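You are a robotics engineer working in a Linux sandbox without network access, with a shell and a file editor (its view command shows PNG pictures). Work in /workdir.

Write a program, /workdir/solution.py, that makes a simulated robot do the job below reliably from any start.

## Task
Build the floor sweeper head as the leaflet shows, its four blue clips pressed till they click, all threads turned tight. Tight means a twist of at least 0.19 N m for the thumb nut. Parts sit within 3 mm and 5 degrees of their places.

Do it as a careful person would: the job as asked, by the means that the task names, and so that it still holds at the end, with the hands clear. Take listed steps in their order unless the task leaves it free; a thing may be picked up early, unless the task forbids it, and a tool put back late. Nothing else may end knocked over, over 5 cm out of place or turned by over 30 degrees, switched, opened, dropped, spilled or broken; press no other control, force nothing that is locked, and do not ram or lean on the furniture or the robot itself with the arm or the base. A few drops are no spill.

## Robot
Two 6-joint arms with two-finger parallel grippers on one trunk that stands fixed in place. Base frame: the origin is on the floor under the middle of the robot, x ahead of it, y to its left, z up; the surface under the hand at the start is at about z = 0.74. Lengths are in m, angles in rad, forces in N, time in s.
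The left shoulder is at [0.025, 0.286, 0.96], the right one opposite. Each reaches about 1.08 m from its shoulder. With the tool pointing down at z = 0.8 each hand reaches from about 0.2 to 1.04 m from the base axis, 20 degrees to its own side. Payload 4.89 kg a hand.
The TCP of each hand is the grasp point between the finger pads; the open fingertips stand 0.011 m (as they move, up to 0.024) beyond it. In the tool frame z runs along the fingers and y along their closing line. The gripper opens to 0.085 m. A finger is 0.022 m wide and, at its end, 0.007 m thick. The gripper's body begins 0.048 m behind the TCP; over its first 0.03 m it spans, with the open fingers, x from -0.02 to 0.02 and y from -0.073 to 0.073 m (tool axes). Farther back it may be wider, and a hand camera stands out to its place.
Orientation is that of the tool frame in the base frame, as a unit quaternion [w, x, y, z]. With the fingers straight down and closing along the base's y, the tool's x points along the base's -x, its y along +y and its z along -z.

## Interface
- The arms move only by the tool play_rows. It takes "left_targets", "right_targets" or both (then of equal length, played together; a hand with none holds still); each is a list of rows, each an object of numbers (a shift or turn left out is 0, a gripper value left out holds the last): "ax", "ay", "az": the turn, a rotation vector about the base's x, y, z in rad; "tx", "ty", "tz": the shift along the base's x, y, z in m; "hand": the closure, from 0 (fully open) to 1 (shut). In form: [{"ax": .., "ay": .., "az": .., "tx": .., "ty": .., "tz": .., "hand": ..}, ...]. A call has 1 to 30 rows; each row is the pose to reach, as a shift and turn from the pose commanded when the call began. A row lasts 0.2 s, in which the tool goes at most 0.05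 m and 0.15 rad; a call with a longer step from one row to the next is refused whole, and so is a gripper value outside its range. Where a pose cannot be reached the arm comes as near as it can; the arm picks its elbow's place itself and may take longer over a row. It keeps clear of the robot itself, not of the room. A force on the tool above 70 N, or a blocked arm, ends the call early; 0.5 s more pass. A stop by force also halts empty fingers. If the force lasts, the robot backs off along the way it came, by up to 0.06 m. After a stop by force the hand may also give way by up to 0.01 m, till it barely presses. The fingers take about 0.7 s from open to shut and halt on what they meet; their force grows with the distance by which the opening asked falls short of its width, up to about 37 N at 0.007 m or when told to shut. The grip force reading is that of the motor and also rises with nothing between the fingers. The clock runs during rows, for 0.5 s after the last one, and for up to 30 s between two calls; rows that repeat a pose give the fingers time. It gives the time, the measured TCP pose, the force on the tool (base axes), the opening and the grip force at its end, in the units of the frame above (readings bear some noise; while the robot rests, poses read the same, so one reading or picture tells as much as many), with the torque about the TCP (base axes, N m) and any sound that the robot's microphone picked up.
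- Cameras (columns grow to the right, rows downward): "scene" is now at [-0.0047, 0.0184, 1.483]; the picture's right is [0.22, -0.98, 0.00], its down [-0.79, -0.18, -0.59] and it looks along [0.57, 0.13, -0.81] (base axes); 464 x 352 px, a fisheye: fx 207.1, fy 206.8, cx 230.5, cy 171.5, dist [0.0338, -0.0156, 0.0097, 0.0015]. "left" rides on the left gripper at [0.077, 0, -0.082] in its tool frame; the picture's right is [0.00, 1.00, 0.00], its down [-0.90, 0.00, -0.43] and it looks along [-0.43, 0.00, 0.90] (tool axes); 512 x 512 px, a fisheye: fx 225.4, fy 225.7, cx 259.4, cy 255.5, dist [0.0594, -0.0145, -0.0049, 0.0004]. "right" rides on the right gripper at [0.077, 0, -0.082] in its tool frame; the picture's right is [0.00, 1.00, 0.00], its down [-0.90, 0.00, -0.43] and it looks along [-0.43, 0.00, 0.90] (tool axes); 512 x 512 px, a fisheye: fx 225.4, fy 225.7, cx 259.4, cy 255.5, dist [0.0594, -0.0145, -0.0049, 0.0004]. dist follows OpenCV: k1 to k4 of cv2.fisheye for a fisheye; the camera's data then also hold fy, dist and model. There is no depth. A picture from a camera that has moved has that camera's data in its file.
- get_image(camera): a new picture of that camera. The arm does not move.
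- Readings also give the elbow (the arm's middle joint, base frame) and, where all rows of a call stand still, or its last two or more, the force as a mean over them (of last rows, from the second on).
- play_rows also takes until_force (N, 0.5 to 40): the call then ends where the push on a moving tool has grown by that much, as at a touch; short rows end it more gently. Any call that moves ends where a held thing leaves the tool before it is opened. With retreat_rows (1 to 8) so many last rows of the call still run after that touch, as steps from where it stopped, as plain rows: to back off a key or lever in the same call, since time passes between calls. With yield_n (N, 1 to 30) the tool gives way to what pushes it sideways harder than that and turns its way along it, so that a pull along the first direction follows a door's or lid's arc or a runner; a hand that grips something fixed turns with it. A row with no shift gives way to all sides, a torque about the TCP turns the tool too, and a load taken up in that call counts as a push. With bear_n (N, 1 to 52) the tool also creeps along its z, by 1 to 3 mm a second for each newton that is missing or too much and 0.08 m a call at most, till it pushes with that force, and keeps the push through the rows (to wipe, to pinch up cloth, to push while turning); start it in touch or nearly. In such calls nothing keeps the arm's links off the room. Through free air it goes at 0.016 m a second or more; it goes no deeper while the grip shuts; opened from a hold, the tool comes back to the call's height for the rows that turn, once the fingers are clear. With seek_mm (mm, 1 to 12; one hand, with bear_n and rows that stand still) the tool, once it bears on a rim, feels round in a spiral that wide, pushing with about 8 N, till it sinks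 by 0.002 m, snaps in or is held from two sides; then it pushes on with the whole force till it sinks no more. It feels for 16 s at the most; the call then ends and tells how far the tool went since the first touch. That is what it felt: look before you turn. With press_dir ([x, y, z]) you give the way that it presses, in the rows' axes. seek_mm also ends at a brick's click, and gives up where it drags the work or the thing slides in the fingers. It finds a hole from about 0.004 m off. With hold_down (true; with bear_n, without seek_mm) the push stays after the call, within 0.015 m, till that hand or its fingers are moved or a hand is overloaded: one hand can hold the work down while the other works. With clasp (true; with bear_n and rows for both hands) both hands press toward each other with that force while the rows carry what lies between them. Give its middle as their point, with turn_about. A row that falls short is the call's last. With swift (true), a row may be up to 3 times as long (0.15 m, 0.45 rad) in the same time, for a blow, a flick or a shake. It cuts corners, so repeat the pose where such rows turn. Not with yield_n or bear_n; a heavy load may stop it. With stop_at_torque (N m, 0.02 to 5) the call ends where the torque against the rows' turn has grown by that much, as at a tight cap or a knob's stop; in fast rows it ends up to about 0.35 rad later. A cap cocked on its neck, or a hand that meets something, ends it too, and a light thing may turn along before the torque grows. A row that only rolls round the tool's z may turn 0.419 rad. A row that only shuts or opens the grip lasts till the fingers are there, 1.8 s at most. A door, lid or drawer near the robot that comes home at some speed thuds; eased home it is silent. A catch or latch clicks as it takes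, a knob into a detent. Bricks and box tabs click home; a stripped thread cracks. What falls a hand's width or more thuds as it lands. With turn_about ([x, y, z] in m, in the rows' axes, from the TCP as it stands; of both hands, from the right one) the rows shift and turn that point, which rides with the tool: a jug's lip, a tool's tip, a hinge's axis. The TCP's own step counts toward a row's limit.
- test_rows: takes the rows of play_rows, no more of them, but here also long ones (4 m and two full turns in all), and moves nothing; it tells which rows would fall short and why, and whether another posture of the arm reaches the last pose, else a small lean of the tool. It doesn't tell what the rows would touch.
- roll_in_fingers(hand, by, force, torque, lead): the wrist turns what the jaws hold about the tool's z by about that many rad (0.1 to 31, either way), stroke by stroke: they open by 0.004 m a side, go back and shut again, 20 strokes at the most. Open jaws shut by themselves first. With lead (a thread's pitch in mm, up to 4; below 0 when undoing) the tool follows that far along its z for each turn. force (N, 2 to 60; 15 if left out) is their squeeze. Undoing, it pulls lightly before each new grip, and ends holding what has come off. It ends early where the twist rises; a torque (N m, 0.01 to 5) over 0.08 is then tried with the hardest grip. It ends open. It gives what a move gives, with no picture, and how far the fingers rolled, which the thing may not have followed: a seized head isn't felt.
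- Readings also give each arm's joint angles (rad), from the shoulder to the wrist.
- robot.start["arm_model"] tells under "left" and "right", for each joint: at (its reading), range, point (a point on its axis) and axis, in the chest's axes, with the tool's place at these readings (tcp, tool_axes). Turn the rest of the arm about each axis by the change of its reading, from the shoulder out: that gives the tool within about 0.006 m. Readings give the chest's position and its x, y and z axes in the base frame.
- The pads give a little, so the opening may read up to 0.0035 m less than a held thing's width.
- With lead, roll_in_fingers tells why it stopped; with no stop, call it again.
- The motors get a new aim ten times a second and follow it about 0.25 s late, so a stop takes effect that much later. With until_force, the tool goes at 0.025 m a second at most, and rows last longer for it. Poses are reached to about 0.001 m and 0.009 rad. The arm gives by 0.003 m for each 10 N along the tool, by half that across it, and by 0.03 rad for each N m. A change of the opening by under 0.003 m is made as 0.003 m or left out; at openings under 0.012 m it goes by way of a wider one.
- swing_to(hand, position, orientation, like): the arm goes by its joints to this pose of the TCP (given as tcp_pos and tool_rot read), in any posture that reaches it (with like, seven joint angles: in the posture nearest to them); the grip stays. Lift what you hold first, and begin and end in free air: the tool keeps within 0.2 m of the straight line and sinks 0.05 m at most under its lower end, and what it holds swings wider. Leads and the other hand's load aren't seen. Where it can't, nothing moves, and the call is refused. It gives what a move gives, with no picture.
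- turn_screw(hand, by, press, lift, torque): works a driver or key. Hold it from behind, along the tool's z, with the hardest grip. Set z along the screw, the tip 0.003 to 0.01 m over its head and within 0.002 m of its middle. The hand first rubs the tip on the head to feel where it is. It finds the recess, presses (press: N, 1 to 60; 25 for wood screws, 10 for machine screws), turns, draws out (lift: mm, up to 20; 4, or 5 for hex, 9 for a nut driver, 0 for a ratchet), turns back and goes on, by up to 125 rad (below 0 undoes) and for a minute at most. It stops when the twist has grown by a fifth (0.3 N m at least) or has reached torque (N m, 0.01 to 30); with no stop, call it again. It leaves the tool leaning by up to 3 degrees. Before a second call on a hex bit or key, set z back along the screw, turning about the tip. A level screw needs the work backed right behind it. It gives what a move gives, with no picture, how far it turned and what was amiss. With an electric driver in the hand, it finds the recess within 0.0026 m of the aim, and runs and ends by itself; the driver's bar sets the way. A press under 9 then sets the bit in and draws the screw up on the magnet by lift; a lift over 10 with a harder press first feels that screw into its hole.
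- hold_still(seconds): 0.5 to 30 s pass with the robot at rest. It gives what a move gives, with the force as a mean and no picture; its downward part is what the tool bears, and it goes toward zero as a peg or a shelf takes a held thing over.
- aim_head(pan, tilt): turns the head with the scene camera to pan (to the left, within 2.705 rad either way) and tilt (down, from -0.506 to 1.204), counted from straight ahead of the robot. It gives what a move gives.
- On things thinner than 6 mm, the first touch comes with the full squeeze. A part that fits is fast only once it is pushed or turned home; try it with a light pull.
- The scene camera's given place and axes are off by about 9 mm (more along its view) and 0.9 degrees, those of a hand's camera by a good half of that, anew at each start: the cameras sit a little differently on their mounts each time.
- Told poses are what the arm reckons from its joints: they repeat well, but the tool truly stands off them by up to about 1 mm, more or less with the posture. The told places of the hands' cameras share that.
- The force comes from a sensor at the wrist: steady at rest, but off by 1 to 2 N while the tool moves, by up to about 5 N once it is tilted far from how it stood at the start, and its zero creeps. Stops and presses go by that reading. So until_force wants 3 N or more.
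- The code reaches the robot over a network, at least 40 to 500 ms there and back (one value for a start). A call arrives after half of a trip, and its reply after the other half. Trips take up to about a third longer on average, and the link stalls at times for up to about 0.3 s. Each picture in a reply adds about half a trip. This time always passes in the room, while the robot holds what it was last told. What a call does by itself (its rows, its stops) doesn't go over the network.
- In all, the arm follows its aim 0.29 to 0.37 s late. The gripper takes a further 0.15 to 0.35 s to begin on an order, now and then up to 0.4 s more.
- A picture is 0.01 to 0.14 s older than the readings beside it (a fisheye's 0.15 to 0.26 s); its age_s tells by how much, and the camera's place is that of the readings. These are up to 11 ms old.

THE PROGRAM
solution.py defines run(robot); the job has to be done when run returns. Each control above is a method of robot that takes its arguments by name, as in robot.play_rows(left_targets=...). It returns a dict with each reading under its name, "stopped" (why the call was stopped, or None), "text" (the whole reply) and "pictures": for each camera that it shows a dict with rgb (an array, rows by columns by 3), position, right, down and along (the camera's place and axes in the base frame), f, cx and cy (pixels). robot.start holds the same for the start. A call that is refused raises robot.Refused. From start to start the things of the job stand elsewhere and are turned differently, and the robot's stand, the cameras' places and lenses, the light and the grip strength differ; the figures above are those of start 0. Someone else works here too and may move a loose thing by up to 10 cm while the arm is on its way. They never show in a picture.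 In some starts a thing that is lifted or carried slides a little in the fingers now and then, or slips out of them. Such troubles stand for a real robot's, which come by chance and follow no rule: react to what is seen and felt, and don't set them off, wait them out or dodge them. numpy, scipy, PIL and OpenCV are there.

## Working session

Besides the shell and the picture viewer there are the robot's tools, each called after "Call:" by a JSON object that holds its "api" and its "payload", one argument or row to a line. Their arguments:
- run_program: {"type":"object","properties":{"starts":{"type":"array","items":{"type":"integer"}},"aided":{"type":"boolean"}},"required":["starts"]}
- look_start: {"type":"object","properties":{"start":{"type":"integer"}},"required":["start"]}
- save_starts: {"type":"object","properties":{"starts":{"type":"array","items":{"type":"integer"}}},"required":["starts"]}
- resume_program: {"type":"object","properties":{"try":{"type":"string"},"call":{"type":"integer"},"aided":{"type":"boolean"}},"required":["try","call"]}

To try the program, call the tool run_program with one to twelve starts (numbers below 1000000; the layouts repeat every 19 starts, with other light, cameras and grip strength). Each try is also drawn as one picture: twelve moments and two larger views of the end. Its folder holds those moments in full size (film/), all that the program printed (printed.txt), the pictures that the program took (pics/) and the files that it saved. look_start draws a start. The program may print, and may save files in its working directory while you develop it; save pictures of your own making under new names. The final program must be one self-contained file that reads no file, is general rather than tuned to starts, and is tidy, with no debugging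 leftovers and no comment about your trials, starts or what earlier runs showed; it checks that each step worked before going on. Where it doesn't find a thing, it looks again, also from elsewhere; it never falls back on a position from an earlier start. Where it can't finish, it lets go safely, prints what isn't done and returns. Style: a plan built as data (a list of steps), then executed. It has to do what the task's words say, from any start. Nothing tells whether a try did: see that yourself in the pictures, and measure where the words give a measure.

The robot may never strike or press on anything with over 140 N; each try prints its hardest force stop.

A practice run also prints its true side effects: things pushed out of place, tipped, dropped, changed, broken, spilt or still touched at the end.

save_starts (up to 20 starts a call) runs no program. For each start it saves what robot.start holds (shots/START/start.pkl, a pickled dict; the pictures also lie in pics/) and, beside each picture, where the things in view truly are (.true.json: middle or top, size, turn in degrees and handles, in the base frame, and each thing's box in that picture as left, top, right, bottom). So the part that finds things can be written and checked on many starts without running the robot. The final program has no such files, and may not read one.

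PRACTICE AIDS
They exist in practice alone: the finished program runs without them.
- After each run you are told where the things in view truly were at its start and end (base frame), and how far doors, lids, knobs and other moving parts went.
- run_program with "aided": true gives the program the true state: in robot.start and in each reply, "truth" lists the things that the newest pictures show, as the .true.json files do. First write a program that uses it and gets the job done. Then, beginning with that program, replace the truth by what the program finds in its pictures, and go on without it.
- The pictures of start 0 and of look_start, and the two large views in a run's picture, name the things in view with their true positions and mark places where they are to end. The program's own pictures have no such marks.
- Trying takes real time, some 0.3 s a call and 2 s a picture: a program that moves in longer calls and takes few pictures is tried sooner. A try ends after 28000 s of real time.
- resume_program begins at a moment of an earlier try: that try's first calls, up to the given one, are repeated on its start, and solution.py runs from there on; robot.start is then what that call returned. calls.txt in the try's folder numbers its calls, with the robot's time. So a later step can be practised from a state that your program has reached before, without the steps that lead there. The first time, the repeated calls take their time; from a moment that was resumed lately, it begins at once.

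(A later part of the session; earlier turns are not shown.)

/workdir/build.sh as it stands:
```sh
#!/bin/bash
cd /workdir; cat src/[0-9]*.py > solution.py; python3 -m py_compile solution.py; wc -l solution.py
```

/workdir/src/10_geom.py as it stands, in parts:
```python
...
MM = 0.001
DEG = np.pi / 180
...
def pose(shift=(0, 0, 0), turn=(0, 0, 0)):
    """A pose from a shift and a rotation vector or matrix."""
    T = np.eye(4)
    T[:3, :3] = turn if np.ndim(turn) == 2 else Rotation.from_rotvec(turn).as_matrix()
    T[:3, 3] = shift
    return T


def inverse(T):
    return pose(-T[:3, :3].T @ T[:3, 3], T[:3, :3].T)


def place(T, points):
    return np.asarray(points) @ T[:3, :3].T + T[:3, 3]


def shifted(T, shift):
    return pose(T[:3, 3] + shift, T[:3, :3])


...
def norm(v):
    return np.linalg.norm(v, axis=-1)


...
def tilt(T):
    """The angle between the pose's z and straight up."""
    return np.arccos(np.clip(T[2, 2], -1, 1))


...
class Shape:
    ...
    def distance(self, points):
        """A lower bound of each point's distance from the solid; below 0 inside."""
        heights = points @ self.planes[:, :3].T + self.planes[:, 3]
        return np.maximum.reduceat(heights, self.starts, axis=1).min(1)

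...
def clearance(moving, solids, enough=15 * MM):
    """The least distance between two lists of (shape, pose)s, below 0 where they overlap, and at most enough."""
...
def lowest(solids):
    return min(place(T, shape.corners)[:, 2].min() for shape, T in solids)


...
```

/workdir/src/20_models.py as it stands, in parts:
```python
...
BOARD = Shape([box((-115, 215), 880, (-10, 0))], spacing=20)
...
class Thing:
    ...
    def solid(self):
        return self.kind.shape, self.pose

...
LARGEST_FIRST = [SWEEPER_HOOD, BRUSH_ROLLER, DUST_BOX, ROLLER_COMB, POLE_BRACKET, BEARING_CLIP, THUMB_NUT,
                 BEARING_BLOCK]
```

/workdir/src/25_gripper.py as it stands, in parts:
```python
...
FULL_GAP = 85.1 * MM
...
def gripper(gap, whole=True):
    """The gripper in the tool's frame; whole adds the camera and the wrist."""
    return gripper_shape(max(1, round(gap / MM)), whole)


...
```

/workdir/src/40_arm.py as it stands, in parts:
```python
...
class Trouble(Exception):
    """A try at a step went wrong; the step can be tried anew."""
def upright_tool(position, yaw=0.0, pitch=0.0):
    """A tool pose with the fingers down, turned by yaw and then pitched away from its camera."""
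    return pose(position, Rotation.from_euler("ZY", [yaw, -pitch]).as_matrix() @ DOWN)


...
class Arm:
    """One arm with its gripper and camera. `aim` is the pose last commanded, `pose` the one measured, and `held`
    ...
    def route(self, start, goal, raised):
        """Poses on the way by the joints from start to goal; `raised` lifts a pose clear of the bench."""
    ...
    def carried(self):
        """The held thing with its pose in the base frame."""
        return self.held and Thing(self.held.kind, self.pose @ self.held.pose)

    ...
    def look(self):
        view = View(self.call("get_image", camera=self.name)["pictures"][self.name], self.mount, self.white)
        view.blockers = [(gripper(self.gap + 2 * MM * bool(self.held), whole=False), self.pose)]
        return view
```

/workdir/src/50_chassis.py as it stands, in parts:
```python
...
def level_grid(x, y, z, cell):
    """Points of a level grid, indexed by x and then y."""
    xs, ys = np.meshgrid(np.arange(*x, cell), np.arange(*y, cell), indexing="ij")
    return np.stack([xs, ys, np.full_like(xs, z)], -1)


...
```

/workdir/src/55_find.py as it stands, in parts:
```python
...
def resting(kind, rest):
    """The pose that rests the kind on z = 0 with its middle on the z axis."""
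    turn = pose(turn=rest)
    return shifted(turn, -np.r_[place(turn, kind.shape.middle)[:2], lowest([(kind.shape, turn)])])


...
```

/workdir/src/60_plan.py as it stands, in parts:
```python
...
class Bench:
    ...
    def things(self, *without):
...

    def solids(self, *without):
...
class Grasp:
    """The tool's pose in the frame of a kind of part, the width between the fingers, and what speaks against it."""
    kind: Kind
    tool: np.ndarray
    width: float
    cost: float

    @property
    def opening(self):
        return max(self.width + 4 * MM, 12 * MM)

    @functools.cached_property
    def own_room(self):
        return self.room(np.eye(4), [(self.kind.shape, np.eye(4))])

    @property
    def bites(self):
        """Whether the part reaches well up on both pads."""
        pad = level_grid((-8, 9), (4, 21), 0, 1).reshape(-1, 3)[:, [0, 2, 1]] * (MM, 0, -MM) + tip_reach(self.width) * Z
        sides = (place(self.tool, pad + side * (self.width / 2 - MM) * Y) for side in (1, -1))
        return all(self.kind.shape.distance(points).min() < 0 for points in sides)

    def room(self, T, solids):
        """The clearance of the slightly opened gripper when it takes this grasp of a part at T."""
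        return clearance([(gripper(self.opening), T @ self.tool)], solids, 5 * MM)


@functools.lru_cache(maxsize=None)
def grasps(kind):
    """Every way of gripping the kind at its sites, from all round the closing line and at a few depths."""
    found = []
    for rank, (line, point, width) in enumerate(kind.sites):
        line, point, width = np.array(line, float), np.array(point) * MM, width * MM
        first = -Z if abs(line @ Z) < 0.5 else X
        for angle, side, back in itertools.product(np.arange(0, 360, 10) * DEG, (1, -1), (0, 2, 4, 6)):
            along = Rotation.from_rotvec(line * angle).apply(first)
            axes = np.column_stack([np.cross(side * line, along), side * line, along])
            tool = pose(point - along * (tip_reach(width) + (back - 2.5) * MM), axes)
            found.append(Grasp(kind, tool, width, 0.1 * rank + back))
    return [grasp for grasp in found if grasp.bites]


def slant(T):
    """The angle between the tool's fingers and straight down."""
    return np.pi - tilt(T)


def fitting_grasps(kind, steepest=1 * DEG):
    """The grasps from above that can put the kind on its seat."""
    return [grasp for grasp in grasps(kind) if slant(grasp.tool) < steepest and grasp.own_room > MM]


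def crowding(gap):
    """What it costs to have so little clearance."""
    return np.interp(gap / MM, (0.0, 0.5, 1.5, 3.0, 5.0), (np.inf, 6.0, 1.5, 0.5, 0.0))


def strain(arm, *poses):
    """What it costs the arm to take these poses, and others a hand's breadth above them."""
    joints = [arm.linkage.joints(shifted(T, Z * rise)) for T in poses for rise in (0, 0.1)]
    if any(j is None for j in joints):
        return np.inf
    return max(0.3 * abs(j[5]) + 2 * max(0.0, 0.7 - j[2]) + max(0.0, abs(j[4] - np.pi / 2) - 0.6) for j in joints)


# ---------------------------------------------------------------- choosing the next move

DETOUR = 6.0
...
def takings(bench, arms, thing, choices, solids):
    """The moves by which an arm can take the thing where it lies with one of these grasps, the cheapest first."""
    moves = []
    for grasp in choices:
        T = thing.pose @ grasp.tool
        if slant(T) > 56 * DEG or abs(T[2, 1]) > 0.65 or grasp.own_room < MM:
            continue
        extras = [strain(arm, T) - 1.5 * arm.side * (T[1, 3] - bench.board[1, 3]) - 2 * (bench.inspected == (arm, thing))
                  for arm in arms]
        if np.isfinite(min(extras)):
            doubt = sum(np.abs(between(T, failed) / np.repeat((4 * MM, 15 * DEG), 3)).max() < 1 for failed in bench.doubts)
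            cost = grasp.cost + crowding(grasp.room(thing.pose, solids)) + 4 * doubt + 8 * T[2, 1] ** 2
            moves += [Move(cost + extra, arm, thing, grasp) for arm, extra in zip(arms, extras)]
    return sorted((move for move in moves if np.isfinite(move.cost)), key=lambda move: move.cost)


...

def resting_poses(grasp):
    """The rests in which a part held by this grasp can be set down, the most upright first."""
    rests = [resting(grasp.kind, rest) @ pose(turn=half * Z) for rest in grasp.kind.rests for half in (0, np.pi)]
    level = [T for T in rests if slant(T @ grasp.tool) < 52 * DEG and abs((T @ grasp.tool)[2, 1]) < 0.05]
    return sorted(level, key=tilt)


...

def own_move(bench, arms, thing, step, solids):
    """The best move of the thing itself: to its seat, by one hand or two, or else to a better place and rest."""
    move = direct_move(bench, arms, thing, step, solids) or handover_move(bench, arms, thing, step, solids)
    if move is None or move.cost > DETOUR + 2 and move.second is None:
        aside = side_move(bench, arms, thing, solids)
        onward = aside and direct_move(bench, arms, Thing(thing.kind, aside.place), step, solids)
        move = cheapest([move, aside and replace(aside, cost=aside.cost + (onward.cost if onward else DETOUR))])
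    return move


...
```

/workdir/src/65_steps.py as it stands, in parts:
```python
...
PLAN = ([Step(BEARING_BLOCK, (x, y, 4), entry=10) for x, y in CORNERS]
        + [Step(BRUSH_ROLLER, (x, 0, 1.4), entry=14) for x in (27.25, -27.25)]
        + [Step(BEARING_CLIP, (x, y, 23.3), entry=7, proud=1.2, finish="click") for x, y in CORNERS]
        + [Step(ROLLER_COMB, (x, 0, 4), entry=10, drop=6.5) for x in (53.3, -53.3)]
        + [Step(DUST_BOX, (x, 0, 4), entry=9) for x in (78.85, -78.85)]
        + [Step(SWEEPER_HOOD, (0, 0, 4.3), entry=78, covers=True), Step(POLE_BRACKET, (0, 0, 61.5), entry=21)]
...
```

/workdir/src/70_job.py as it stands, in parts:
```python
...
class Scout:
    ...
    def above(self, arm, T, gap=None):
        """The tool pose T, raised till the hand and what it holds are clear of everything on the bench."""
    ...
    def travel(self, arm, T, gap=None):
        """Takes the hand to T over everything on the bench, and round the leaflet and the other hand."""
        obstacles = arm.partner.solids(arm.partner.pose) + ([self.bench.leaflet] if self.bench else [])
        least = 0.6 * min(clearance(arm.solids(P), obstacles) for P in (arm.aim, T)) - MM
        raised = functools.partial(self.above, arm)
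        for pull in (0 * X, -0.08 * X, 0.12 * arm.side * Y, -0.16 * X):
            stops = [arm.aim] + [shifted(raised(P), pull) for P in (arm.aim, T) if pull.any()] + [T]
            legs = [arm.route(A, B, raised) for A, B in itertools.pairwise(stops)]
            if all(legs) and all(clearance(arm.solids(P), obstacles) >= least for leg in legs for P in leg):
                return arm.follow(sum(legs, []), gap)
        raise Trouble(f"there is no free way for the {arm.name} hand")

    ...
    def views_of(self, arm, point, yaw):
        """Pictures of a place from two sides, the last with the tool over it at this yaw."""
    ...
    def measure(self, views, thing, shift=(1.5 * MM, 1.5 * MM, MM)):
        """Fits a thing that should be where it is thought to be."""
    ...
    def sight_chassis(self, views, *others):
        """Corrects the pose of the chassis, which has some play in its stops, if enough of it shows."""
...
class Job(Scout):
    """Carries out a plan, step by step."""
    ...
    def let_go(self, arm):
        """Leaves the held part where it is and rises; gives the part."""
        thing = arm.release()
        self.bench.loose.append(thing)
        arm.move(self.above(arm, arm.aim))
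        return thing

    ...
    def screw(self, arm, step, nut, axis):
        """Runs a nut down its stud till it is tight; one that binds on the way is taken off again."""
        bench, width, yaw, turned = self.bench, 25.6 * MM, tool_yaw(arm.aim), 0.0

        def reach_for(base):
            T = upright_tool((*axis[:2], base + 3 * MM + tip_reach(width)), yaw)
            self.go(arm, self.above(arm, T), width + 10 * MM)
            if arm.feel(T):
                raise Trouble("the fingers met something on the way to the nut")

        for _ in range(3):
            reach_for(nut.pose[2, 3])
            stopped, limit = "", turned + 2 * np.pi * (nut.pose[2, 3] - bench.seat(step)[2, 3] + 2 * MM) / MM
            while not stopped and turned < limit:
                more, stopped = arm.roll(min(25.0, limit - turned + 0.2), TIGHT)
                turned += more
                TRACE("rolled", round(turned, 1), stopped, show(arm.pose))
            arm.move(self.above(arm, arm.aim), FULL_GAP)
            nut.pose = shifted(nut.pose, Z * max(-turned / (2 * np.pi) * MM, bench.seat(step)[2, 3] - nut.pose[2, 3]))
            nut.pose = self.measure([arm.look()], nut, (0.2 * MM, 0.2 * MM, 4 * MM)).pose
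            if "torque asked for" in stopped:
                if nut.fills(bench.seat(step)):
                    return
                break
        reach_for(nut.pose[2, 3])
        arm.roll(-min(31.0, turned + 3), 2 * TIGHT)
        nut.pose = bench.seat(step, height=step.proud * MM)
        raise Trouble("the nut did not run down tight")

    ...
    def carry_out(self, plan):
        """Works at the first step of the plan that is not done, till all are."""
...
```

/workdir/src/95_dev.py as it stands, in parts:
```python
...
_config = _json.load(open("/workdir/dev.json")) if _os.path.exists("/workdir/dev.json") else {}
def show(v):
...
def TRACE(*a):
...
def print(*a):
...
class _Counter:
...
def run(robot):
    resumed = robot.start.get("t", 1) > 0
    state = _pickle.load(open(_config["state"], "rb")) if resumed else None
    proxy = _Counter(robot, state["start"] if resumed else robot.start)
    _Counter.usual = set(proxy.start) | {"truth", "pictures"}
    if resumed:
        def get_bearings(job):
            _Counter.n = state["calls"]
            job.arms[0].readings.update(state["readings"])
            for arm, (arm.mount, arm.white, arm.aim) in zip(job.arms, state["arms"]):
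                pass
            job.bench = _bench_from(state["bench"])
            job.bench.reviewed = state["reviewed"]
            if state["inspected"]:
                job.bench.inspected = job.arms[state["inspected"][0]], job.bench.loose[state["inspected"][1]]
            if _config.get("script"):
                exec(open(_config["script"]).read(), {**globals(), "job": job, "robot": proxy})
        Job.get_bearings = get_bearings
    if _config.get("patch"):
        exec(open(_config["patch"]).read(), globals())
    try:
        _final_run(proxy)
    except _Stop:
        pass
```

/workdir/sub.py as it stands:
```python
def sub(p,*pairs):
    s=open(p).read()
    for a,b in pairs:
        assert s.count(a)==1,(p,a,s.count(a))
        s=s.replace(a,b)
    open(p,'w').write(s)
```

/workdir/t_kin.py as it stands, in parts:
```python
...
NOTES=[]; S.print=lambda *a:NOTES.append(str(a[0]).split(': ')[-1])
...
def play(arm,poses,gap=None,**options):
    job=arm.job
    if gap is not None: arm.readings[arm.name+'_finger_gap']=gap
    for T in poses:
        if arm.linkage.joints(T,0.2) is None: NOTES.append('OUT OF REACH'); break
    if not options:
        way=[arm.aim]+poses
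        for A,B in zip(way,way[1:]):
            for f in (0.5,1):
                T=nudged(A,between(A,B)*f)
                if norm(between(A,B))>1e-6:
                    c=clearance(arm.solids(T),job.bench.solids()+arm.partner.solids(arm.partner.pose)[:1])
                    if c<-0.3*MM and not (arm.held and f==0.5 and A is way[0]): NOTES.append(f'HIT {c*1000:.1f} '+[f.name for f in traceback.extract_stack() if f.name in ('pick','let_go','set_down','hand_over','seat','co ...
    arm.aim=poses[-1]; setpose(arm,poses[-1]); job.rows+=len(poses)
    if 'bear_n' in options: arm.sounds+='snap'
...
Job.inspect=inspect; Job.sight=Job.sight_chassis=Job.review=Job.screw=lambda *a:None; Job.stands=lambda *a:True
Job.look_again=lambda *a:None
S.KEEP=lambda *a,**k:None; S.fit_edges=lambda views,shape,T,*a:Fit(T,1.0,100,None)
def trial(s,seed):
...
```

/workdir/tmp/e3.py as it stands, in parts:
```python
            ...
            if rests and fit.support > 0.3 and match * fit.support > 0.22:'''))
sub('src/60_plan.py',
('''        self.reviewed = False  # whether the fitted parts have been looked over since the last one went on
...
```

```bash
cd /workdir && python3 - <<'EOF'
from sub import sub
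s=open('src/60_plan.py').read()
a=s.index('def resting_poses(grasp)'); b=s.index('def own_move(')
s=s[:a]+'''@functools.lru_cache(maxsize=None)
def righting_grasps(kind, rest):
    """The grasps by which a part can be taken from this rest and set down more nearly upright."""
    return [grasp for grasp in grasps(kind) if rest in grasp.rests and rest.tilt > grasp.rests[0].tilt]


def free_place(bench, arm, grasp, rest, solids):
    """A pose on the board, with room all round, at which the arm can set a part down in this rest and right it."""
    shape, onward = grasp.kind.shape, righting_grasps(grasp.kind, rest)
    spots = level_grid((-0.08, 0.19), (-0.39, 0.4), 0.0, 0.03).reshape(-1, 3)
    points = place(bench.board, spots + 3 * MM * Z)
    free = np.min([solid.distance(place(inverse(T), points)) for solid, T in solids[2:]], 0)
    merit = np.minimum(free, shape.radius + 0.05) - 0.06 * norm(spots - (-0.03, 0.15 * arm.side, 0))
    for spot in spots[np.argsort(-merit)[:30]]:
        turned = [pose(spot, Z * yaw) @ rest.pose(grasp.kind) for yaw in np.arange(0, 360, 30) * DEG]
        on_board = [bench.board @ T for T in turned
                    if BOARD.distance(place(T, shape.corners) * (1, 1, 0) - 5 * MM * Z).max() < -4 * MM]
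        options = [(strain(arm, T @ grasp.tool) + strain(arm, T @ then.tool), T, then)
                   for T in on_board for then in onward[::len(onward) // 8 + 1] or [grasp]]
        for cost, T, then in sorted(options, key=lambda option: option[0])[:12]:
            if np.isfinite(cost) and clearance([(shape, T)], solids[2:]) > 12 * MM:
                if all(one.room(T, solids[2:]) > 4 * MM and one.room(T, solids[:2]) > MM for one in (grasp, then)):
                    return T
    return None


def side_move(bench, arms, thing, solids):
    """The best way of setting the thing down at a free place, as nearly upright as one grasp can get it."""
    options = []
    for move in takings(bench, arms, thing, [grasp for grasp in grasps(thing.kind) if grasp.rests], solids):
        rest = move.grasp.rests[0]
        lean = max(slant(T @ move.grasp.tool) for T in (thing.pose, rest.pose(thing.kind)))
        options.append((rest.tilt, DETOUR + move.cost + crowding(move.grasp.floor_room(rest)) + lean, move, rest))
    for _, same in itertools.groupby(sorted(options, key=lambda option: option[:2]), lambda option: option[0]):
        for _, cost, move, rest in list(same)[:6]:
            spot = free_place(bench, move.arm, move.grasp, rest, solids)
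            if spot is not None:
                return replace(move, cost=cost, place=spot)
    return None


'''+s[b:]
open('src/60_plan.py','w').write(s)
EOF
grep -n "resting\|rests\|UPRIGHT\|ON_HEAD" src/*.py | cut -c1-170
```

```text
src/20_models.py:44:UPRIGHT, ON_HEAD, ON_SIDE, ON_FACE = (0, 0, 0), (0, np.pi, 0), (0, np.pi / 2, 0), (np.pi / 2, 0, 0)
src/20_models.py:50:    and the width there, in mm, the best first. Its rests are the ways it can lie."""
src/20_models.py:56:    rests: tuple = (UPRIGHT,)
src/20_models.py:80:ANY_REST, LONG_REST = (UPRIGHT, ON_SIDE, ON_FACE, ON_HEAD), (UPRIGHT, ON_SIDE, ON_HEAD)
src/20_models.py:86:BEARING_CLIP = Kind("bearing clip", 4, CLIP, BLUE, rests=ANY_REST,
src/20_models.py:88:ROLLER_COMB = Kind("roller comb", 2, COMB, GREEN, rests=LONG_REST,
src/20_models.py:90:DUST_BOX = Kind("dust box", 2, BIN, ORANGE, rests=LONG_REST,
src/20_models.py:94:POLE_BRACKET = Kind("pole bracket", 1, BRACKET, WHITE, (0.1, 2.0), (UPRIGHT, ON_SIDE),
src/55_find.py:16:def resting(kind, rest):
src/55_find.py:17:    """The pose that rests the kind on z = 0 with its middle on the z axis."""
src/55_find.py:48:    for rest, level in itertools.product(kind.rests if len(spots) else (), levels):
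src/55_find.py:49:        T = resting(kind, rest)
src/55_find.py:50:        sweep = np.pi if rest in (UPRIGHT, ON_HEAD) else 2 * np.pi
src/55_find.py:125:    return best(twins) if len(kind.rests) > 1 else fit
src/55_find.py:228:        top = max(highest([(shape, resting(kind, rest))]) for rest in kind.rests)
src/55_find.py:268:        """The first of the fits that colours and edges bear out and that rests on what is there, in a list."""
src/55_find.py:273:            rests = clearance([thing.solid], beneath[0]) > -3 * MM and clearance([thing.solid], beneath[1]) < 6 * MM
src/55_find.py:274:            if rests and fit.support > 0.3 and match * fit.support > 0.22:
src/60_plan.py:222:    return [grasp for grasp in grasps(kind) if rest in grasp.rests and rest.tilt > grasp.rests[0].tilt]
src/60_plan.py:248:    for move in takings(bench, arms, thing, [grasp for grasp in grasps(thing.kind) if grasp.rests], solids):
src/60_plan.py:249:        rest = move.grasp.rests[0]
src/70_job.py:392:                rests = resting_poses(arm.grasp)
src/70_job.py:393:                spots = (free_place(self.bench, arm, arm.grasp, rest, self.bench.solids()) for rest in rests)
```

```bash
cd /workdir && python3 - <<'EOF'
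from sub import sub
sub('src/60_plan.py',
('if rest in grasp.rests and rest.tilt > grasp.rests[0].tilt]','if rest in grasp.rests and norm(rest) > norm(grasp.rests[0])]'),
('@ rest.pose(grasp.kind) for','@ resting(grasp.kind, rest) for'),
('(thing.pose, rest.pose(thing.kind))','(thing.pose, resting(thing.kind, rest))'),
('''        options.append((rest.tilt, DETOUR + move.cost + crowding(move.grasp.floor_room(rest)) + lean, move, rest))''',
 '''        floor = crowding(move.grasp.floor_room(rest) - 0.5 * MM)
        options.append((norm(rest), DETOUR + move.cost + floor + lean, move, rest))'''),
('''    def room(self, T, solids):''','''    @functools.cached_property
    def rests(self):
        """The rests in which the part can be taken up or set down by this grasp, the most upright first."""
        both = {tuple(sign * angle for angle in rest) for rest in self.kind.rests for sign in (1, -1)}
        tools = {rest: resting(self.kind, rest) @ self.tool for rest in sorted(sorted(both), key=norm)}
        return [rest for rest, T in tools.items()
                if slant(T) < 52 * DEG and abs(T[2, 1]) < 0.05 and self.floor_room(rest) > MM and self.own_room > MM]

    def floor_room(self, rest):
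        return lowest([(gripper(self.opening), resting(self.kind, rest) @ self.tool)])

    def room(self, T, solids):'''),
('''    if any(j is None for j in joints):
        return np.inf''','''    if any(j is None for j in joints) or min(arm.side * T[1, 3] for T in poses) < -0.25:
        return np.inf'''))
sub('src/55_find.py',('def resting(kind, rest):','@functools.lru_cache(maxsize=None)\ndef resting(kind, rest):'))
sub('src/70_job.py',('''                rests = resting_poses(arm.grasp)
                spots = (free_place(self.bench, arm, arm.grasp, rest, self.bench.solids()) for rest in rests)''',
'''                spots = (free_place(self.bench, arm, arm.grasp, rest, self.bench.solids()) for rest in arm.grasp.rests)'''))
EOF
./build.sh; (timeout 560 ./py t_kin.py 0 100 > tmp/k1.txt 2>&1) & (timeout 560 ./py t_kin.py 100 100 > tmp/k2.txt 2>&1); wait; cut -c1-260 tmp/k1.txt tmp/k2.txt
```

```text
2011 solution.py
8 4 FAIL bearing clip at -6 314 rest 2 yaw -142 {} 10s 12 ['l:clip 16.5 w29 s0 a', 'l:clip 13.0 w29 s0 a', 'l:clip 13.0 w29 s0 a', 'l:clip 13.0 w29 s0 a', 'l:clip 13.0 w29 s0 a']
13 7 FAIL bearing block at 250 287 rest 2 yaw 90 {} 8s 12 ['l:block 12.4 w26 s10 a', 'l:block 14.6 w26 s0 a', 'l:block 14.6 w26 s0 a', 'l:block 14.6 w26 s0 a', 'l:block 14.6 w26 s0 a']
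4 13 ok bearing block at 229 323 rest 3 yaw -75 {} 3s 5 ['l:hood 17.6 w32 s0 a', 'l:block 12.0 w22 s20 a', 'l:block 22.6 w14 s40 a', 'l:block 17.1 w14 s40 a', 'l:block -1.3 w22 s0 ']
13 17 FAIL bearing clip at -111 60 rest 3 yaw -94 {} 9s 12 ['l:clip 18.3 w29 s40 a', 'l:clip 13.1 w29 s0 a', 'l:clip 13.0 w29 s0 a', 'l:clip 13.0 w29 s0 a', 'l:clip 13.0 w29 s0 a']
14 28 FAIL bearing clip at 244 276 rest 3 yaw -167 {} 5s 12 ['l:hood 23.3 w32 s0 a', 'l:clip 10.5 w16 s0 a', 'l:clip 13.2 w29 s0 a', 'l:clip 12.9 w29 s0 a', 'l:clip 12.9 w29 s0 a']
9 45 FAIL bearing block at 69 274 rest 2 yaw -155 {} 6s 12 ['l:block 12.3 w22 s10 a', 'l:block 14.4 w22 s0 a', 'l:block 14.4 w22 s0 a', 'l:block 14.4 w22 s0 a', 'l:block 14.4 w22 s0 a']
4 63 FAIL roller comb at 296 -315 rest 1 yaw 41 {'no roller comb is to be had.': 8} 2s 0 []
0 70 FAIL bearing clip at 35 -304 rest 2 yaw 93 {} 29s 12 ['r:clip 9.6 w29 s0 a', 'r:clip 13.2 w29 s0 a', 'r:clip 13.2 w29 s0 a', 'r:clip 13.2 w29 s0 a', 'r:clip 13.2 w29 s0 a']
3 72 FAIL bearing block at -187 -279 rest 3 yaw -134 {} 8s 12 ['r:block 17.5 w22 s50 a', 'l:block 14.5 w22 s0 a', 'l:block 14.5 w22 s0 a', 'l:block 14.5 w22 s0 a', 'l:block 14.5 w22 s0 a']
8 84 FAIL bearing clip at 251 259 rest 2 yaw -5 {} 8s 12 ['l:clip 9.9 w16 s0 a', 'l:clip 13.1 w29 s0 a', 'l:clip 13.0 w29 s0 a', 'l:clip 13.0 w29 s0 a', 'l:clip 13.0 w29 s0 a']
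11 86 FAIL bearing block at -104 120 rest 2 yaw 148 {} 12s 12 ['l:block 10.7 w26 s0 a', 'l:block 14.7 w26 s0 a', 'l:block 14.7 w26 s0 a', 'l:block 14.7 w26 s0 a', 'l:block 14.7 w26 s0 a']
0 90 FAIL bearing clip at 147 -235 rest 2 yaw 7 {} 28s 12 ['r:clip 10.7 w29 s0 a', 'r:clip 13.2 w29 s0 a', 'r:clip 13.2 w29 s0 a', 'r:clip 13.2 w29 s0 a', 'r:clip 13.2 w29 s0 a']
11 96 FAIL thumb nut at 170 50 rest 2 yaw 33 {} 20s 12 ['l:nut 10.1 w26 s0 a', 'l:nut 16.1 w26 s0 a', 'l:nut 16.1 w26 s0 a', 'l:nut 16.1 w26 s0 a', 'l:nut 16.1 w26 s0 a']
88 of 100
0 100 FAIL thumb nut at 102 -220 rest 2 yaw -150 {} 17s 12 ['r:nut 10.0 w26 s0 a', 'r:nut 15.9 w26 s0 a', 'r:nut 15.9 w26 s0 a', 'r:nut 15.9 w26 s0 a', 'r:nut 15.9 w26 s0 a']
9 115 FAIL bearing clip at -132 131 rest 3 yaw -93 {} 12s 12 ['l:clip 19.0 w29 s40 a', 'l:clip 12.9 w29 s0 a', 'l:clip 12.9 w29 s0 a', 'l:clip 12.9 w29 s0 a', 'l:clip 12.9 w29 s0 a']
14 128 FAIL bearing clip at -137 -259 rest 2 yaw 19 {} 7s 12 ['r:clip 9.8 w16 s0 a', 'r:clip 13.0 w29 s0 a', 'r:clip 13.0 w29 s0 a', 'r:clip 13.0 w29 s0 a', 'r:clip 13.0 w29 s0 a']
11 146 FAIL bearing block at 199 -61 rest 2 yaw 17 {} 11s 12 ['r:block 10.3 w26 s0 a', 'r:block 14.4 w22 s0 a', 'r:block 14.1 w22 s0 a', 'r:block 14.1 w22 s0 a', 'r:block 14.1 w22 s0 a']
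1 181 FAIL bearing clip at 234 484 rest 3 yaw -160 {} 9s 12 ['l:clip 18.0 w29 s50 a', 'l:clip 13.1 w29 s0 a', 'l:clip 13.1 w29 s0 a', 'l:clip 13.1 w29 s0 a', 'l:clip 13.1 w29 s0 a']
4 183 FAIL bearing block at 252 196 rest 3 yaw -148 {'no bearing block is to be had.': 8} 1s 0 []
4 193 FAIL bearing clip at -67 212 rest 2 yaw 26 {} 7s 12 ['l:clip 10.0 w16 s0 a', 'l:clip 13.2 w29 s0 a', 'l:clip 13.2 w29 s0 a', 'l:clip 13.2 w29 s0 a', 'l:clip 13.2 w29 s0 a']
13 197 FAIL bearing block at 244 502 rest 3 yaw -177 {} 7s 12 ['l:block 17.4 w22 s50 a', 'l:block 14.4 w22 s0 a', 'l:block 14.4 w22 s0 a', 'l:block 14.4 w22 s0 a', 'l:block 14.4 w22 s0 a']
92 of 100
```

```bash
cd /workdir && cat > tmp/t7.py <<'EOF'
import t_kin
from t_kin import *
G=Job.carry_out.__globals__; nm=G['next_move']; n=[0]
def spy(b,arms,step):
    m=nm(b,arms,step); n[0]+=1
    if n[0]==4:
        th=m.thing; print('pose',(inverse(b.board)@th.pose).round(3)); solids=b.solids(th)
        for rest in th.kind.rests: print(rest,len(righting_grasps(th.kind,rest)))
        ms=takings(b,arms,th,[g for g in grasps(th.kind) if g.rests],solids)
        for x in sorted(ms,key=lambda x:(norm(x.grasp.rests[0]),x.cost))[:8]: print(x.arm.name,round(x.cost,1),x.grasp.width,x.grasp.cost,round(slant(th.pose@x.grasp.tool)/DEG),np.round(x.grasp.rests,1).tolist(),free_place(b,x.arm,x.grasp,x.grasp.rests[0],solids) is not None)
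        print('chosen',m.cost,tilt(m.place)); sys.exit()
    return m
G['next_move']=spy
trial(int(sys.argv[1]),int(sys.argv[2]))
EOF
./py tmp/t7.py 8 4;./py tmp/t7.py 13 7; ./py tmp/t7.py 0 100
```

```text
pose [[-0.     0.    -1.    -0.012]
 [-1.    -0.     0.     0.18 ]
 [ 0.     1.     0.     0.002]
 [ 0.     0.     0.     1.   ]]
(0, 0, 0) 0
(0, 1.5707963267948966, 0) 9
(1.5707963267948966, 0, 0) 2
(0, 3.141592653589793, 0) 8
left 1.0 0.029 2.0 0 [[1.6, 0.0, 0.0]] True
left 1.8 0.016 2.2 0 [[1.6, 0.0, 0.0]] True
left 1.8 0.016 2.2 0 [[1.6, 0.0, 0.0]] True
left 2.0 0.029 4.0 0 [[1.6, 0.0, 0.0]] True
left 2.7 0.016 4.2 0 [[1.6, 0.0, 0.0]] True
left 2.8 0.016 4.2 0 [[1.6, 0.0, 0.0]] True
left 3.0 0.029 4.0 10 [[1.6, 0.0, 0.0]] True
left 3.0 0.029 4.0 10 [[1.6, 0.0, 0.0]] True
chosen 13.006849160244077 1.570726980969684
pose [[ 1.     0.    -0.    -0.05 ]
 [ 0.     0.    -1.     0.193]
 [-0.     1.     0.     0.001]
 [ 0.     0.     0.     1.   ]]
(0, 0, 0) 0
(0, 1.5707963267948966, 0) 11
(1.5707963267948966, 0, 0) 4
(0, 3.141592653589793, 0) 20
left 2.6 0.026000000000000002 4.2 0 [[1.6, 0.0, 0.0]] True
left 2.9 0.022 4.0 0 [[1.6, 0.0, 0.0]] True
left 2.9 0.022 4.0 0 [[1.6, 0.0, 0.0]] True
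left 4.6 0.026000000000000002 6.2 10 [[1.6, 0.0, 0.0]] True
left 4.6 0.026000000000000002 6.2 10 [[1.6, 0.0, 0.0]] True
left 4.6 0.026000000000000002 2.2 0 [[1.6, 0.0, 0.0]] True
left 4.8 0.022 6.0 10 [[1.6, 0.0, 0.0]] True
left 4.8 0.022 6.0 10 [[1.6, 0.0, 0.0]] True
chosen 14.576363926897354 1.5708097986960334
pose [[ 1.     0.     0.    -0.02 ]
 [ 0.    -1.     0.    -0.24 ]
 [ 0.     0.    -1.     0.009]
 [ 0.     0.     0.     1.   ]]
(0, 0, 0) 0
(0, 1.5707963267948966, 0) 7
(0, 3.141592653589793, 0) 2
right 3.9 0.0256 0.30000000000000004 0 [[0.0, -3.1, 0.0], [0.0, 3.1, 0.0]] True
right 4.0 0.0256 0.2 0 [[0.0, -3.1, 0.0], [0.0, 3.1, 0.0]] True
right 4.0 0.0256 0.1 0 [[0.0, -3.1, 0.0], [0.0, 3.1, 0.0]] True
right 4.0 0.0256 0.0 0 [[0.0, -3.1, 0.0], [0.0, 3.1, 0.0]] True
right 4.0 0.0256 0.4 0 [[0.0, -3.1, 0.0], [0.0, 3.1, 0.0]] True
right 4.1 0.0256 0.0 0 [[0.0, -3.1, 0.0], [0.0, 3.1, 0.0]] True
right 4.2 0.0256 0.5 0 [[0.0, -3.1, 0.0], [0.0, 3.1, 0.0]] True
right 4.3 0.0256 0.1 0 [[0.0, -3.1, 0.0], [0.0, 3.1, 0.0]] True
chosen 15.939853170445758 3.1415443812625767
```

```bash
cd /workdir && python3 - <<'EOF'
s=open('t_kin.py').read()
s=s.replace("Job.look_again=","_sd=Job.set_down\ndef sd(job,arm,spot): _sd(job,arm,spot); job.bench.loose[-1].pose=spot\nJob.set_down=sd\nJob.look_again=")
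s=s.replace("if c<-0.3*MM and not","if c<-0.3*MM and not any(f.name=='let_go' for f in traceback.extract_stack()) and not")
open('t_kin.py','w').write(s)
EOF
(timeout 560 ./py t_kin.py 0 250 > tmp/k1.txt 2>&1) & (timeout 560 ./py t_kin.py 250 250 > tmp/k2.txt 2>&1); wait; cut -c1-260 tmp/k1.txt tmp/k2.txt
```

```text
4 13 ok bearing block at 229 323 rest 3 yaw -75 {} 4s 5 ['l:hood 17.6 w32 s0 a', 'l:block 12.0 w22 s20 a', 'l:block 14.4 w14 s50 a', 'l:block 7.1 w14 s40 a', 'l:block -1.3 w22 s0 ']
14 28 ok bearing clip at 244 276 rest 3 yaw -167 {} 3s 5 ['l:hood 23.3 w32 s0 a', 'l:clip 10.5 w16 s0 a', 'l:clip 18.8 w29 s50 a', 'l:clip 14.2 w29 s50 a', 'l:clip -0.5 w29 s0 ']
4 63 FAIL roller comb at 296 -315 rest 1 yaw 41 {'no roller comb is to be had.': 8} 2s 0 []
4 183 FAIL bearing block at 252 196 rest 3 yaw -148 {'no bearing block is to be had.': 8} 1s 0 []
3 332 ok roller comb at -40 518 rest 1 yaw 15 {'HIT -16.5 hand_over': 1} 3s 1 ['l:comb 9.1 w30 s0 h']
14 428 FAIL dust box at 286 493 rest 2 yaw -164 {'no dust box is to be had.': 8} 5s 0 []
14 438 ok bearing block at 146 247 rest 3 yaw -143 {} 5s 5 ['l:hood 19.9 w32 s0 a', 'l:block 9.9 w14 s0 a', 'l:block 17.9 w22 s50 a', 'l:block 12.3 w22 s40 a', 'l:block -1.4 w14 s0 ']
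```

```bash
cd /workdir && cat > tmp/t7.py <<'EOF'
from t_kin import *
G=Job.carry_out.__globals__
p=Arm.play
def spy(arm,poses,gap=None,**o):
    n=len(NOTES); a=arm.aim; p(arm,poses,gap,**o)
    if len(NOTES)>n:
        print(NOTES[n:],arm.name,[(f.name,f.lineno) for f in traceback.extract_stack()][-5:-1],len(poses))
        names=['table','board','holders','leaflet']+[t.kind.name for t in arm.job.bench.things()]
        for T in [a]+poses:
            cs=[clearance(arm.solids(T),[s]) for s in arm.job.bench.solids()]+[clearance(arm.solids(T),arm.partner.solids(arm.partner.pose)[:1])]
            print((T[:3,3]*1000).round(),round(slant(T)/DEG),(names+['partner'])[np.argmin(cs)],round(min(cs)*1000))
Arm.play=spy
trial(int(sys.argv[1]),int(sys.argv[2]))
EOF
./py tmp/t7.py 3 332
```

```text
['HIT -16.5 hand_over'] left [('hand_over', 242), ('go', 39), ('travel', 29), ('follow', 107)] 36
[524. 571. 765.] 0 table 0
[524. 571. 800.] 0 hood -16
[524. 571. 835.] 0 table 15
[524. 571. 871.] 0 table 15
[533. 555. 873.] 1 table 15
[541. 539. 876.] 3 table 15
[549. 522. 880.] 4 table 15
[556. 505. 883.] 6 table 15
[563. 487. 886.] 7 table 15
[569. 470. 890.] 9 table 15
[574. 452. 894.] 10 table 15
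[578. 433. 897.] 12 table 15
[582. 415. 901.] 13 table 15
[585. 396. 906.] 15 table 15
[587. 377. 910.] 16 table 15
[589. 358. 914.] 18 table 15
[589. 339. 919.] 19 table 15
[589. 319. 923.] 20 table 15
[588. 300. 928.] 22 table 15
[586. 280. 933.] 23 table 15
[584. 261. 937.] 25 table 15
[580. 242. 942.] 26 table 15
[576. 222. 947.] 28 table 15
[571. 203. 953.] 29 table 15
[565. 184. 958.] 30 table 15
[558. 165. 963.] 32 table 15
[550. 146. 969.] 33 table 15
[542. 128. 974.] 35 table 15
[532. 110. 980.] 36 table 15
[522.  92. 985.] 37 table 15
[511.  75. 991.] 39 table 15
[500.  58. 997.] 40 table 15
[ 487.   41. 1003.] 41 table 15
[ 474.   25. 1009.] 43 table 15
[ 460.   10. 1015.] 44 table 15
[ 445.   -5. 1021.] 46 table 15
[ 445.   -5. 1021.] 46 table 15
3 332 ok roller comb at -40 518 rest 1 yaw 15 {'HIT -16.5 hand_over': 1} 4s 1 ['l:comb 9.1 w30 s0 h']
```

```bash
cd /workdir && python3 - <<'EOF'
from sub import sub
sub('src/60_plan.py',
('''    moves = []
    for grasp in choices:''','''    lifted = [(thing.kind.shape, shifted(thing.pose, Z * rise * MM)) for rise in (6, 15, 30)]
    moves, covered = [], clearance(lifted, solids[5:]) < -2.5 * MM
    for grasp in choices:'''),
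('''+ 4 * doubt + 8 * T[2, 1] ** 2
''','''+ 4 * doubt + 8 * T[2, 1] ** 2
            cost += 3 * DETOUR * covered
'''))
sub('src/70_job.py',
('''        for pull in (0 * X, -0.08 * X, 0.12 * arm.side * Y, -0.16 * X):
            stops = [arm.aim] + [shifted(raised(P), pull) for P in (arm.aim, T) if pull.any()] + [T]
            legs = [arm.route(A, B, raised) for A, B in itertools.pairwise(stops)]
''','''        pulls = (-0.08 * X, 0.12 * arm.side * Y, -0.16 * X, 0.1 * Z)
        detours = [[shifted(raised(P), pull) for P in (arm.aim, T)] for pull in pulls]
        for stops in [[], *detours, [upright_tool((0.5, 0.25 * arm.side, 1.05))]]:
            legs = [arm.route(A, B, raised) for A, B in itertools.pairwise([arm.aim, *stops, T])]
'''),
('''            nut.pose = self.measure([arm.look()], nut, (0.2 * MM, 0.2 * MM, 4 * MM)).pose
''','''            views = self.views_of(arm, nut.middle, yaw)
            self.sight_chassis(views)
            nut.pose = self.measure(views, nut, (0.5 * MM, 0.5 * MM, 4 * MM)).pose
'''),
('''            arm.move(self.above(arm, arm.aim), FULL_GAP)
''','''            arm.move(self.above(arm, arm.aim))
'''))
EOF
cat > tmp/drop.py <<'EOF'
Job.screw = lambda *a: None
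_rng = np.random.default_rng(int(abs(_Counter.seed) * 1e6) % 100000)
_todo = {PLAN[_rng.choice([i for i, s in enumerate(PLAN) if s.kind is k])]: _rng.uniform(0.35, 1.0) for k in LARGEST_FIRST if _rng.random() < _config.get("odds", {}).get(k.name, 0.5)}
TRACE("drops", [(str(s), round(f, 2)) for s, f in _todo.items()])
_seat, _follow = Job.seat, Arm.follow
def _dropping_seat(job, arm, step, yaw):
    arm.drop_at = _todo.pop(step, None)
    return _seat(job, arm, step, yaw)
def _dropping_follow(arm, poses, gap=None):
    f = getattr(arm, "drop_at", None)
    if f is None or not arm.held:
        return _follow(arm, poses, gap)
    arm.drop_at = None
    k = max(1, int(len(poses) * f))
    arm.play(poses[:k])
    TRACE("DROP", arm.held.kind.name, "at", show(inverse(_jobs[0].bench.board) @ arm.carried.pose))
    arm.play([arm.aim] * 2, arm.gap + 12 * MM)
    raise Trouble("dropped on purpose")
_jobs = []
_init = Job.__init__
def _new(job, robot):
    _init(job, robot); _jobs.append(job)
Job.__init__, Job.seat, Arm.follow = _new, _dropping_seat, _dropping_follow
EOF
python3 - <<'EOF'
from sub import sub
sub('/workdir/src/95_dev.py',('    _Counter.usual = set(','    _Counter.seed = proxy.start["pictures"]["scene"]["position"][0] + proxy.start["pictures"]["left"]["position"][1] if "pictures" in proxy.start else 0\n    _Counter.usual = set('))
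EOF
echo '{"patch": "/workdir/tmp/drop.py"}' > dev.json; ./build.sh; (timeout 200 ./py t_kin.py 330 30 > tmp/k1.txt 2>&1) & (timeout 200 ./py t_kin.py 600 30 > tmp/k2.txt 2>&1); wait; cut -c1-260 tmp/k1.txt tmp/k2.txt; ./bak.sh batch3
```

```text
2017 solution.py
3 332 ok roller comb at -40 518 rest 1 yaw 15 {'HIT -16.5 hand_over': 1} 3s 1 ['l:comb 27.1 w30 s0 h']
30 of 30
30 of 30
```

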